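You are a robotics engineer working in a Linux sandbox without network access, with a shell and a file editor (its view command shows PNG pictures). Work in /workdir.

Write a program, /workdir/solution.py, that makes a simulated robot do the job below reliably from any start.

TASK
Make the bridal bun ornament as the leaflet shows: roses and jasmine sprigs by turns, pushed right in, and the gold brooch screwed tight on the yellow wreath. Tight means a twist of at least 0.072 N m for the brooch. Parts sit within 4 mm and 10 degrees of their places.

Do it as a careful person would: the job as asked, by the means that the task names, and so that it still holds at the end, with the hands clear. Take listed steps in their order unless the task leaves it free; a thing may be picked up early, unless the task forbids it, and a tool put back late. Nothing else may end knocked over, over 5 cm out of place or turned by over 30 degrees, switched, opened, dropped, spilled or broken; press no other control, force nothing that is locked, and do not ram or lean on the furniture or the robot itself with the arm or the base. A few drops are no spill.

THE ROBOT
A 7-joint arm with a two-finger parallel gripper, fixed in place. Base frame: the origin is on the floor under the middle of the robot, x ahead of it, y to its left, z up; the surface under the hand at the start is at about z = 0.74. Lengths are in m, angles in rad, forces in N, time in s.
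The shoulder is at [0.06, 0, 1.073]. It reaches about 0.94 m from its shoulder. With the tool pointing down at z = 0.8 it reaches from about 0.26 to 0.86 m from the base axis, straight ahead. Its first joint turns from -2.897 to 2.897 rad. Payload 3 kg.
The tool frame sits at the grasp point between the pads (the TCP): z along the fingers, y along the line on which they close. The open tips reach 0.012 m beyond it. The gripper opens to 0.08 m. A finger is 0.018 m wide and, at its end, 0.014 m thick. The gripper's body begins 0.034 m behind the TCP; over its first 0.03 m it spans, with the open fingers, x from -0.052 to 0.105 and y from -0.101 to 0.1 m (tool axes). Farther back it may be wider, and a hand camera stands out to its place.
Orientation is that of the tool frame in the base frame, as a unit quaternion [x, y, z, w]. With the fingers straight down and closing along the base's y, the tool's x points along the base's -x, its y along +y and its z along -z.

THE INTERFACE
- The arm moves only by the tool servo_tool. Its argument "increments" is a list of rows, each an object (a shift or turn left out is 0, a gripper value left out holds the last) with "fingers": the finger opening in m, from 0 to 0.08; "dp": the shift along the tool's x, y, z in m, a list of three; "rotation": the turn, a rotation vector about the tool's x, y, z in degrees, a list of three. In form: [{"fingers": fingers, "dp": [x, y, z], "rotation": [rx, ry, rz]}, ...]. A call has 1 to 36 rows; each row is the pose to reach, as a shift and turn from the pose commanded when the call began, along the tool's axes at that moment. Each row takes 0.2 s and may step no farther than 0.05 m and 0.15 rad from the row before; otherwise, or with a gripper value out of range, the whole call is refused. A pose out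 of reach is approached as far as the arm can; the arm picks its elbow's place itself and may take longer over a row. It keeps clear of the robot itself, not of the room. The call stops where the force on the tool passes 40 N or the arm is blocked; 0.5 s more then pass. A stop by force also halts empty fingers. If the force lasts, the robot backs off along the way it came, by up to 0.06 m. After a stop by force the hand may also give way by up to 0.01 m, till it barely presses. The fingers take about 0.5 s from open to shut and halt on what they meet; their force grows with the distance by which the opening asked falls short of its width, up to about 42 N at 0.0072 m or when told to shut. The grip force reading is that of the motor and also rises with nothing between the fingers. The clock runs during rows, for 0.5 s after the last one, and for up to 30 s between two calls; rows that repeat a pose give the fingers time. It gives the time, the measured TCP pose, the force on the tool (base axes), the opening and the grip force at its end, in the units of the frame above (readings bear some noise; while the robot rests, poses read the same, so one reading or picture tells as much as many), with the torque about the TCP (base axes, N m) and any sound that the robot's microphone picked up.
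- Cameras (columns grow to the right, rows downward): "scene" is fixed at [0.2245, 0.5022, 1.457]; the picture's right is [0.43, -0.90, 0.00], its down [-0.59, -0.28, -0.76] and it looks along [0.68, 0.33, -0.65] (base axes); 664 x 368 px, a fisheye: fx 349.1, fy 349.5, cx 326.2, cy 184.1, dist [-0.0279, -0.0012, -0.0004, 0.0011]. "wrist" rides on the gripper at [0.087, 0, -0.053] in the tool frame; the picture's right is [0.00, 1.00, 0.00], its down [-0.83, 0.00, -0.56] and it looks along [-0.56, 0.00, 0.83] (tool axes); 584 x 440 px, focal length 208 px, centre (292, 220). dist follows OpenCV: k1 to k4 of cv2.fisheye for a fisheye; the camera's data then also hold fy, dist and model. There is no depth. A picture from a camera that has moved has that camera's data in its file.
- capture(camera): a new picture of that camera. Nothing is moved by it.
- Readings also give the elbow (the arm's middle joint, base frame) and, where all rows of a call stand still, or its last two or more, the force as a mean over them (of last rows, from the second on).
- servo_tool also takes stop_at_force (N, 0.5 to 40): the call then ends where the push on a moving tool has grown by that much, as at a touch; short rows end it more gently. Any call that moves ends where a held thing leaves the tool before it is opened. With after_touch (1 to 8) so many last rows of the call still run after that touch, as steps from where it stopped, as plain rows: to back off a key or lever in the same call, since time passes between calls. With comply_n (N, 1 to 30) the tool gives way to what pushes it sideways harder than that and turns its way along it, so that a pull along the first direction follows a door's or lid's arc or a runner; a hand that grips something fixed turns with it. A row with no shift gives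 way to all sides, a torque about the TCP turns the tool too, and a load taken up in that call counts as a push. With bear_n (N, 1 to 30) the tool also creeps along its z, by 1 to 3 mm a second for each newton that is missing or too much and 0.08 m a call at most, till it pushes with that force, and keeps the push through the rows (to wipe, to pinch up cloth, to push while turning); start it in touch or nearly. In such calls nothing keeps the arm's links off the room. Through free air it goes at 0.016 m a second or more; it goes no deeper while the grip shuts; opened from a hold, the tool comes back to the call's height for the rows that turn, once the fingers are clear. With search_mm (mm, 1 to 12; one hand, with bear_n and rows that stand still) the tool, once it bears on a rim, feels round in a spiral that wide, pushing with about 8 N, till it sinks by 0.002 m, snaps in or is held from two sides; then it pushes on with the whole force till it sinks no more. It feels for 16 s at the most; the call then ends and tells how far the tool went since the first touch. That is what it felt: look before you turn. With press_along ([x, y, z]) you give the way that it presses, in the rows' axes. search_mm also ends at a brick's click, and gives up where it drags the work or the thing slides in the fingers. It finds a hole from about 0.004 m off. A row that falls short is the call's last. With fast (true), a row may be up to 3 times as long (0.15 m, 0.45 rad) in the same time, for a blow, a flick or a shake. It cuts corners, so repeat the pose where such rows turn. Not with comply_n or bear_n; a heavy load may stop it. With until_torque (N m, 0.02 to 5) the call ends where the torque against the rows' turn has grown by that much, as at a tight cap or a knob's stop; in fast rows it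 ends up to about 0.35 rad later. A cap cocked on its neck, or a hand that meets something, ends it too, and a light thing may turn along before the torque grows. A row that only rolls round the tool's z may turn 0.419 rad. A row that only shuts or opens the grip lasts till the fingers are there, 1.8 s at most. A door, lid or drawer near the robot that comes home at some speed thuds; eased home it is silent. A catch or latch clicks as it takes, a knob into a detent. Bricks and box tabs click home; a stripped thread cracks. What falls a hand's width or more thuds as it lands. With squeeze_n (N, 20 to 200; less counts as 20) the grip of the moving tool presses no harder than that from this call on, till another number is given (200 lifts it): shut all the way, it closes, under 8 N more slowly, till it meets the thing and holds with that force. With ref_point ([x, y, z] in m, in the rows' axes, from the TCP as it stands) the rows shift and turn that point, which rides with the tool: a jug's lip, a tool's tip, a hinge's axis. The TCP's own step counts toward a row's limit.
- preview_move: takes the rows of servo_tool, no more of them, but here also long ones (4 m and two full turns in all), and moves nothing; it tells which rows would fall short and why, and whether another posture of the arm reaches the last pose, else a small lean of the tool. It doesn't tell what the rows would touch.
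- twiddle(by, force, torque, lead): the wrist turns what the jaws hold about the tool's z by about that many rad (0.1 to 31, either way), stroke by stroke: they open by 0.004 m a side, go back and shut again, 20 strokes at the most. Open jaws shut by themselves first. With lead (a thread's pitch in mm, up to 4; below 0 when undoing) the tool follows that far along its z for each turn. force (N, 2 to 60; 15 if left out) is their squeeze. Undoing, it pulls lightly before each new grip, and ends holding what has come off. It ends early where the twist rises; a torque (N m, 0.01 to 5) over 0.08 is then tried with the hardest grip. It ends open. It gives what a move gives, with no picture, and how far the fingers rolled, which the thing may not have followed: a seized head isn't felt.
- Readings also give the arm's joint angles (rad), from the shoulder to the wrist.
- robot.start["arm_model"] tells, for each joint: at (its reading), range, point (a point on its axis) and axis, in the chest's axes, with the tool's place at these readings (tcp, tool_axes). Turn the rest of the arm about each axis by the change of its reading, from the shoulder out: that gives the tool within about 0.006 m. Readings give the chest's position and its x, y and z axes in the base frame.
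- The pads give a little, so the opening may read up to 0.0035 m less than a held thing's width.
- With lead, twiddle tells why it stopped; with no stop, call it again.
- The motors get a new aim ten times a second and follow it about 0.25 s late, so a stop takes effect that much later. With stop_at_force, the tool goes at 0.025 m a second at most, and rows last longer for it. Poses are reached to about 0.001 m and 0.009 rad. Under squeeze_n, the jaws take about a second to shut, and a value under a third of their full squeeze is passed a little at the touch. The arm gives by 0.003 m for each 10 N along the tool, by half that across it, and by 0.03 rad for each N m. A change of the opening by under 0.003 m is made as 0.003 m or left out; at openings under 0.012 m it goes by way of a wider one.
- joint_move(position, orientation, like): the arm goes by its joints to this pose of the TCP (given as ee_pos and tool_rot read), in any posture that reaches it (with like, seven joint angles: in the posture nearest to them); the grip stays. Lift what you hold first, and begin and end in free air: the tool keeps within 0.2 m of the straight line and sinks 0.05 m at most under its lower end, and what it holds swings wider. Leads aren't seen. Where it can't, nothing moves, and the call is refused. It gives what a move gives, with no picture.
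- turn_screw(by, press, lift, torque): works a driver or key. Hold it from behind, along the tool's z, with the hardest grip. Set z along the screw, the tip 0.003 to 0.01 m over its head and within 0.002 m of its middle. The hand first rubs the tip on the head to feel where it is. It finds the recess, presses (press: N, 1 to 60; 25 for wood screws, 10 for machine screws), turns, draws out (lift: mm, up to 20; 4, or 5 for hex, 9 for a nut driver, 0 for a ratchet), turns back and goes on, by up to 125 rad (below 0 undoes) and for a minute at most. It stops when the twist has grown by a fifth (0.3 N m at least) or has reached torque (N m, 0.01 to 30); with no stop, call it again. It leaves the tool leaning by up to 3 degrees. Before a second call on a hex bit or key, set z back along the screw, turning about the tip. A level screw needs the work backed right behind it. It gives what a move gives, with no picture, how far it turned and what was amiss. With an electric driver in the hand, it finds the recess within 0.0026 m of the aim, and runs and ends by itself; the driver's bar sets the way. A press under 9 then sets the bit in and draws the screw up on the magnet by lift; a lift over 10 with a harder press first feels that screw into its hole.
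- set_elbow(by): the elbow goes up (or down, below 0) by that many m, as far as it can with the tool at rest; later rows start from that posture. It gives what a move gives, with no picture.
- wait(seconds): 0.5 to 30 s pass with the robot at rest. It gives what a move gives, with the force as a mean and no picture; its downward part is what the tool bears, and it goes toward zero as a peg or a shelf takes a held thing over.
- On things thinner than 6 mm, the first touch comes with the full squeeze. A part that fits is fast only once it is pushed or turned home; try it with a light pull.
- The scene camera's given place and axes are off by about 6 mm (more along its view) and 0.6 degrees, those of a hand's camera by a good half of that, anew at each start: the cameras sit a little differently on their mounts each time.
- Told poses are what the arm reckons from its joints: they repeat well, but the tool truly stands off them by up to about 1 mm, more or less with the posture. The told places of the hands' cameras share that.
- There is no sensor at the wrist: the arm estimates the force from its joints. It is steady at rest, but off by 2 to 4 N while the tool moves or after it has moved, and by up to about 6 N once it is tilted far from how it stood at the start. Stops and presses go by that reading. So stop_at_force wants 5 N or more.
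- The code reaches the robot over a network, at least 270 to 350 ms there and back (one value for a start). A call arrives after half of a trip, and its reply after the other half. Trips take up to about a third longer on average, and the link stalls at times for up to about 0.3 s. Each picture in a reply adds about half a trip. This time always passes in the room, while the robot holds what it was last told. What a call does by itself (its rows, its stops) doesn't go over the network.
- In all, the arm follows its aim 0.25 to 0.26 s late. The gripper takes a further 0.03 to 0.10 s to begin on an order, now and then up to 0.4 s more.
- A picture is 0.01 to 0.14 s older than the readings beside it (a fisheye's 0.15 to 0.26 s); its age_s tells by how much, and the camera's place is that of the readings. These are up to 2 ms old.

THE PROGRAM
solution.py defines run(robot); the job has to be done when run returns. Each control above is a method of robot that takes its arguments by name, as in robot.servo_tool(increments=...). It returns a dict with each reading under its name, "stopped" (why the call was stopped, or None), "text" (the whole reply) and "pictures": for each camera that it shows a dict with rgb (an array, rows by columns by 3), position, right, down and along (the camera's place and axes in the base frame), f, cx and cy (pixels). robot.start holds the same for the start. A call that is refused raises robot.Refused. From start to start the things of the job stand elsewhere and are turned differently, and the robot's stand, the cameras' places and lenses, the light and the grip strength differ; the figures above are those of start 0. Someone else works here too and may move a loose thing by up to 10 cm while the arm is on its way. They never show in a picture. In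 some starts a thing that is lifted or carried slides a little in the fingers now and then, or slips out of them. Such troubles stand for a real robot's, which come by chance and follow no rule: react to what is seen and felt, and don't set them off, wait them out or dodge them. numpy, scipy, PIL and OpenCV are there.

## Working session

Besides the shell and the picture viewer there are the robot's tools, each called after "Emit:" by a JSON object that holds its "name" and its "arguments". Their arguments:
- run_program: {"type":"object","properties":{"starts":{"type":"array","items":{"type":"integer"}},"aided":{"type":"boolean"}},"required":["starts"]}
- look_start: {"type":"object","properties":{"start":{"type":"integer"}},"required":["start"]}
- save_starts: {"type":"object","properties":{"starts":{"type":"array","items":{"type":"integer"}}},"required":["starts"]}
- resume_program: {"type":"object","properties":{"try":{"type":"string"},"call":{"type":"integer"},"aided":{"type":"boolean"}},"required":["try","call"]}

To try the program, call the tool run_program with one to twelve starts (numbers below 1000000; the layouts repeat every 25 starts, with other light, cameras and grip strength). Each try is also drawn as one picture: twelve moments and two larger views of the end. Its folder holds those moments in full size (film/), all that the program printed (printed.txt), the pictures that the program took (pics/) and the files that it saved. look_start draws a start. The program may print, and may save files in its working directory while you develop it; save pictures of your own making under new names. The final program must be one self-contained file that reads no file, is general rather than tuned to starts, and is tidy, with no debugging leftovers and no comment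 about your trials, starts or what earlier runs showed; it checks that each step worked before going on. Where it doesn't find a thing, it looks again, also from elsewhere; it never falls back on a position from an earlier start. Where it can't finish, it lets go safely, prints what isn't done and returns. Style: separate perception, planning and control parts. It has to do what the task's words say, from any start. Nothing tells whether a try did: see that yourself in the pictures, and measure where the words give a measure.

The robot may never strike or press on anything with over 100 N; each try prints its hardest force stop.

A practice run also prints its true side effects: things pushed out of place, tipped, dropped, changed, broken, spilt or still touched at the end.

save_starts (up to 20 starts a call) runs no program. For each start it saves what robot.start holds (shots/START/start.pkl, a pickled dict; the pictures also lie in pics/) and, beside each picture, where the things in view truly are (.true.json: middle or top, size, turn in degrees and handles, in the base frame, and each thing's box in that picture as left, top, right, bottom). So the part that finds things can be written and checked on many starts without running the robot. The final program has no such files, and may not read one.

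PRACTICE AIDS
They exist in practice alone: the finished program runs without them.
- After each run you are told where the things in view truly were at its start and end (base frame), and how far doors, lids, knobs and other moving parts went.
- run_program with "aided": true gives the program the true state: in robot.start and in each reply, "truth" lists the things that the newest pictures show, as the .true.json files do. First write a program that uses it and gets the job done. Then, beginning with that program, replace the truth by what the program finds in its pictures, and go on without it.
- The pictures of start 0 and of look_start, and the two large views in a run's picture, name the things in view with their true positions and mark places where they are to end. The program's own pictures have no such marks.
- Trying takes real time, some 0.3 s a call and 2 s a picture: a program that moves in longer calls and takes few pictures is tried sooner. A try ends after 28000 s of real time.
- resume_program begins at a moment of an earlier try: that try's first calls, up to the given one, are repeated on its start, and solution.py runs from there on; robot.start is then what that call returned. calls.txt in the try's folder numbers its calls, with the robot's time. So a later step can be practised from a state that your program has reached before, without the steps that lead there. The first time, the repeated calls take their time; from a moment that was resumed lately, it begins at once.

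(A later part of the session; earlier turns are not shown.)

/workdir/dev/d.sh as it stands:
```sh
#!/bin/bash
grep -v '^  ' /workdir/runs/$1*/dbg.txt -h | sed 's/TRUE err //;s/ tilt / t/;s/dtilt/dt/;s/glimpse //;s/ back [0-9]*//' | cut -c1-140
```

```bash
cd /workdir; tail -qn1 runs/034*/dbg.txt; dev/d.sh 034_start28 | grep -v 'hover ok\|^ bun 2 (\|held ok' | cut -c1-110
```

```text
2144s v270 END real 2833 cpu 440 taken 6 tight True
1465s v180 END real 2029 cpu 193 taken 12 tight True
1263s v144 END real 1695 cpu 160 taken 11 tight True
1399s v169 END real 2017 cpu 186 taken 10 tight True
56s v11 TAKE rose [-55,-95,12] t91 a70d9 c3.9 lean 23 [0.2,0.5,-0.2] dt 1 (90)
76s v14 FIT 8 t25 c0.9 lean 59
 slide 15 0.6 [-0.1,-0.1,0.4] dt 1 (24)
95s v16 FINISH [16,-40,73] t25 c0.3 lean 25
106s v18 SEATS 8:-0.6 
125s v20 TAKE jasmine [-117,60,13] t90 a93k42d6 c7.3 lean 6 [0.5,0.4,0.1] dt -0 (90)
143s v21 LAY_DOWN [-250,-75,15] t90 c0.8 lean 2
172s v23 TAKE rose [291,-82,13] t90 a55d6 c1.2 lean 35 [0.1,0.5,0.1] dt 0 (90)
189s v26 FIT 2 t25 c0.6 lean 38
 slide 27 0.2 [-0.0,-0.0,-0.7] dt 1 (24)
206s v28 FINISH [16,60,73] t25 c2.0 lean 17
216s v30 SEATS 8:-0.2 2:-0.1 
232s v32 TAKE rose [59,114,13] t54 a60d6 c1.5 lean 7 [0.5,0.3,-0.2] dt -0 (54)
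245s v34 SETBACK the rose is not in the fingers
258s v36 TAKE rose [59,115,13] t54 a60d6 c3.3 lean 7 [0.4,0.2,-0.2] dt 0 (54)
276s v39 FIT 4 t25 c0.7 lean 40
 slide 40 -0.2 [-0.3,0.0,-0.3] dt 1 (24)
295s v41 FINISH [-42,41,73] t25 c2.0 lean 17
305s v43 SEATS 8:-0.4 2:-0.4 4:-0.4 
322s v45 TAKE rose [88,-134,0] t90 a73k6d6 c4.3 lean 17 [0.4,-0.3,-0.3] dt 0 (90)
335s v46 LAY_DOWN [275,-75,15] t75 c0.2 lean 1
353s v48 TAKE rose [276,-75,13] t72 a45d6 c0.6 lean 27 [0.4,0.8,-0.5] dt 0 (72)
372s v51 FIT 6 t25 c0.2 lean 23
 slide 52 0.2 [-0.3,0.4,0.5] dt 2 (23)
388s v53 FINISH [-42,-21,73] t25 c0.3 lean 25
398s v55 SEATS 8:-0.6 2:-0.1 4:-0.3 6:-0.6 
417s v57 TAKE rose [-162,137,0] t92 a67k43d11 c12.1 lean 33 [-0.6,0.6,0.1] dt 2 (90)
430s v59 SETBACK the rose is not in the fingers
448s v61 SETBACK the rose is not where it was
466s v63 TAKE rose [-131,126,2] t71 a45d6 c4.6 lean 26 [-0.4,-0.4,0.2] dt -0 (71)
478s v65 SETBACK the rose is not in the fingers
497s v67 TAKE rose [-130,127,2] t71 a47k4d6 c6.2 lean 25 [-0.5,-0.4,0.1] dt 0 (71)
521s v70 FIT 0 t25 c1.4 lean 25
 slide 71 -0.2 [-0.2,0.4,0.4] dt 1 (24)
540s v72 FINISH [53,10,73] t25 c0.3 lean 25
550s v74 SEATS 8:-0.3 2:-0.2 4:-0.9 6:-0.9 0:-0.7 
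569s v76 TAKE jasmine [135,0,44] t0 a-0d4 c0.3 lean 0 [0.5,-0.2,0.2] dt 0 (0)
587s v79 FIT 5 t25 c0.3 lean 25
 slide 80 4.2 [-0.2,0.1,3.3] dt -0 (25)
599s v81 FINISH [-52,10,73] t25 c0.2 lean 25
611s v83 SEATS 8:-0.2 2:-0.4 4:-0.7 6:-0.6 0:-0.9 5:-0.3 
632s v85 TAKE jasmine [-251,-72,13] t90 a35d6 c2.4 lean 55 [-0.4,0.4,-0.1] dt -0 (90)
651s v88 FIT 9 t25 c0.6 lean 38
 slide 89 3.8 [2.6,-0.2,2.2] dt 0 (25)
665s v90 FINISH [43,-21,73] t25 c0.6 lean 25
677s v92 SEATS 8:-0.4 2:-0.4 4:-0.2 6:-1.0 0:-0.8 5:0.0 9:-0.3 
695s v94 TAKE jasmine [136,-97,14] t57 a35d4 c1.4 lean 22 [0.3,0.7,0.3] dt -2 (59)
713s v97 FIT 1 t25 c0.9 lean 42
 slide 98 1.0 [0.4,0.9,0.6] dt -1 (26)
729s v99 FINISH [43,41,73] t25 c0.2 lean 25
741s v101 SEATS 8:-0.2 2:-0.4 4:-0.2 6:-0.6 0:-0.6 5:0.1 9:0.0 1:0.2 
756s v103 TAKE jasmine [215,-100,12] t90 a90d4 c3.3 lean 0 [-0.2,0.1,-0.3] dt 0 (90)
766s v104 LAY_DOWN [275,-75,15] t90 c0.3 lean 0
785s v106 TAKE jasmine [276,-75,13] t91 a40d6 c2.4 lean 51 [0.8,-0.0,0.1] dt 1 (90)
813s v110 FIT 7 t25 c1.2 lean 42
 111 held NONE 0.00 0.03 d[-0.5,0.5,-0.3] a40d7>a39k2d6 [-73.9,-19.9,-14.7] dt -1 (26)
817s v112 SETBACK the jasmine has slid in the fingers
830s v112 LAY_DOWN [250,-75,15] t75 c0.4 lean 35
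848s v114 SETBACK the jasmine is not where it was
864s v116 TAKE jasmine [288,-66,12] t90 a90d4 c3.9 lean 0 [0.8,0.2,-0.0] dt 0 (90)
877s v117 LAY_DOWN [250,-75,15] t90 c0.5 lean 0
900s v119 TAKE jasmine [254,-79,11] t90 a-90d6 c4.0 lean 0 [-0.1,-0.3,0.3] dt -0 (90)
912s v120 LAY_DOWN [250,-75,15] t90 c0.6 lean 0
939s v122 TAKE jasmine [250,-75,11] t90 a45d9 c3.3 lean 45 [0.5,-0.0,0.6] dt 0 (90)
957s v125 FIT 3 t25 c1.6 lean 34
 slide 126 0.2 [0.2,0.4,-0.3] dt 1 (24)
973s v127 FINISH [-16,60,73] t25 c2.8 lean 5
985s v129 SEATS 8:-0.4 2:-0.4 4:-0.5 6:-0.6 0:-1.0 5:-0.1 9:-0.2 1:0.2 3:0.3 
1001s v131 TAKE jasmine [-190,80,12] t90 a70d6 c4.5 lean 20 [-0.1,-0.6,-0.3] dt 0 (90)
1013s v132 LAY_DOWN [-250,-75,15] t75 c0.7 lean 5
1032s v134 TAKE jasmine [-249,-74,14] t72 a20d6 c1.6 lean 52 [-0.0,0.1,0.2] dt 0 (72)
1052s v137 FIT 7 t25 c0.6 lean 32
 slide 138 1.8 [0.8,-0.3,1.6] dt 0 (25)
1068s v139 FINISH [-16,-40,73] t25 c0.7 lean 25
1080s v141 SEATS 8:-0.5 2:-0.5 4:-0.5 6:-1.0 0:-1.7 5:-0.1 9:-0.1 1:0.0 3:0.1 7:-0.3 
1094s v143 TAKE wreath [-275,0,21] t0 a-20d4 c0.8 lean 20 [0.6,-0.2,-0.6] dt 0 (0)
1106s v145 SETBACK the wreath is not in the fingers
1116s v147 TAKE wreath [-275,1,21] t0 a-20d4 c0.9 lean 20 [-0.0,0.2,-0.2] dt 0 (0)
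1134s v150 FIT wreath t0 c0.8 lean 20
 bun 2 False
1146s v154 SETBACK the bun is not where it was
 bun 6 ('[0.4,0.2,0.0]', 0.0)
1188s v162 SEATS 8:-0.6 2:-0.5 4:-0.1 6:-0.9 0:-1.0 5:0.2 9:-0.3 1:-0.2 3:0.1 7:-0.2 wreath:-0.8 
1218s v170 SURVEY missing 0
1257s v172 TAKE brooch [270,0,26] t0 a-0d2 c0.1 lean 0 [0.3,0.1,-0.7] dt 0 (0)
1273s v175 FIT brooch t0 c0.2 lean 0
1459s v179 SEATS 8:-0.6 2:-0.4 4:-0.6 6:-0.7 0:-0.8 5:0.3 9:0.1 1:0.2 3:0.1 7:0.2 wreath:0.0 brooch:-1.3 
1465s v180 END real 2029 cpu 193 taken 12 tight True
```

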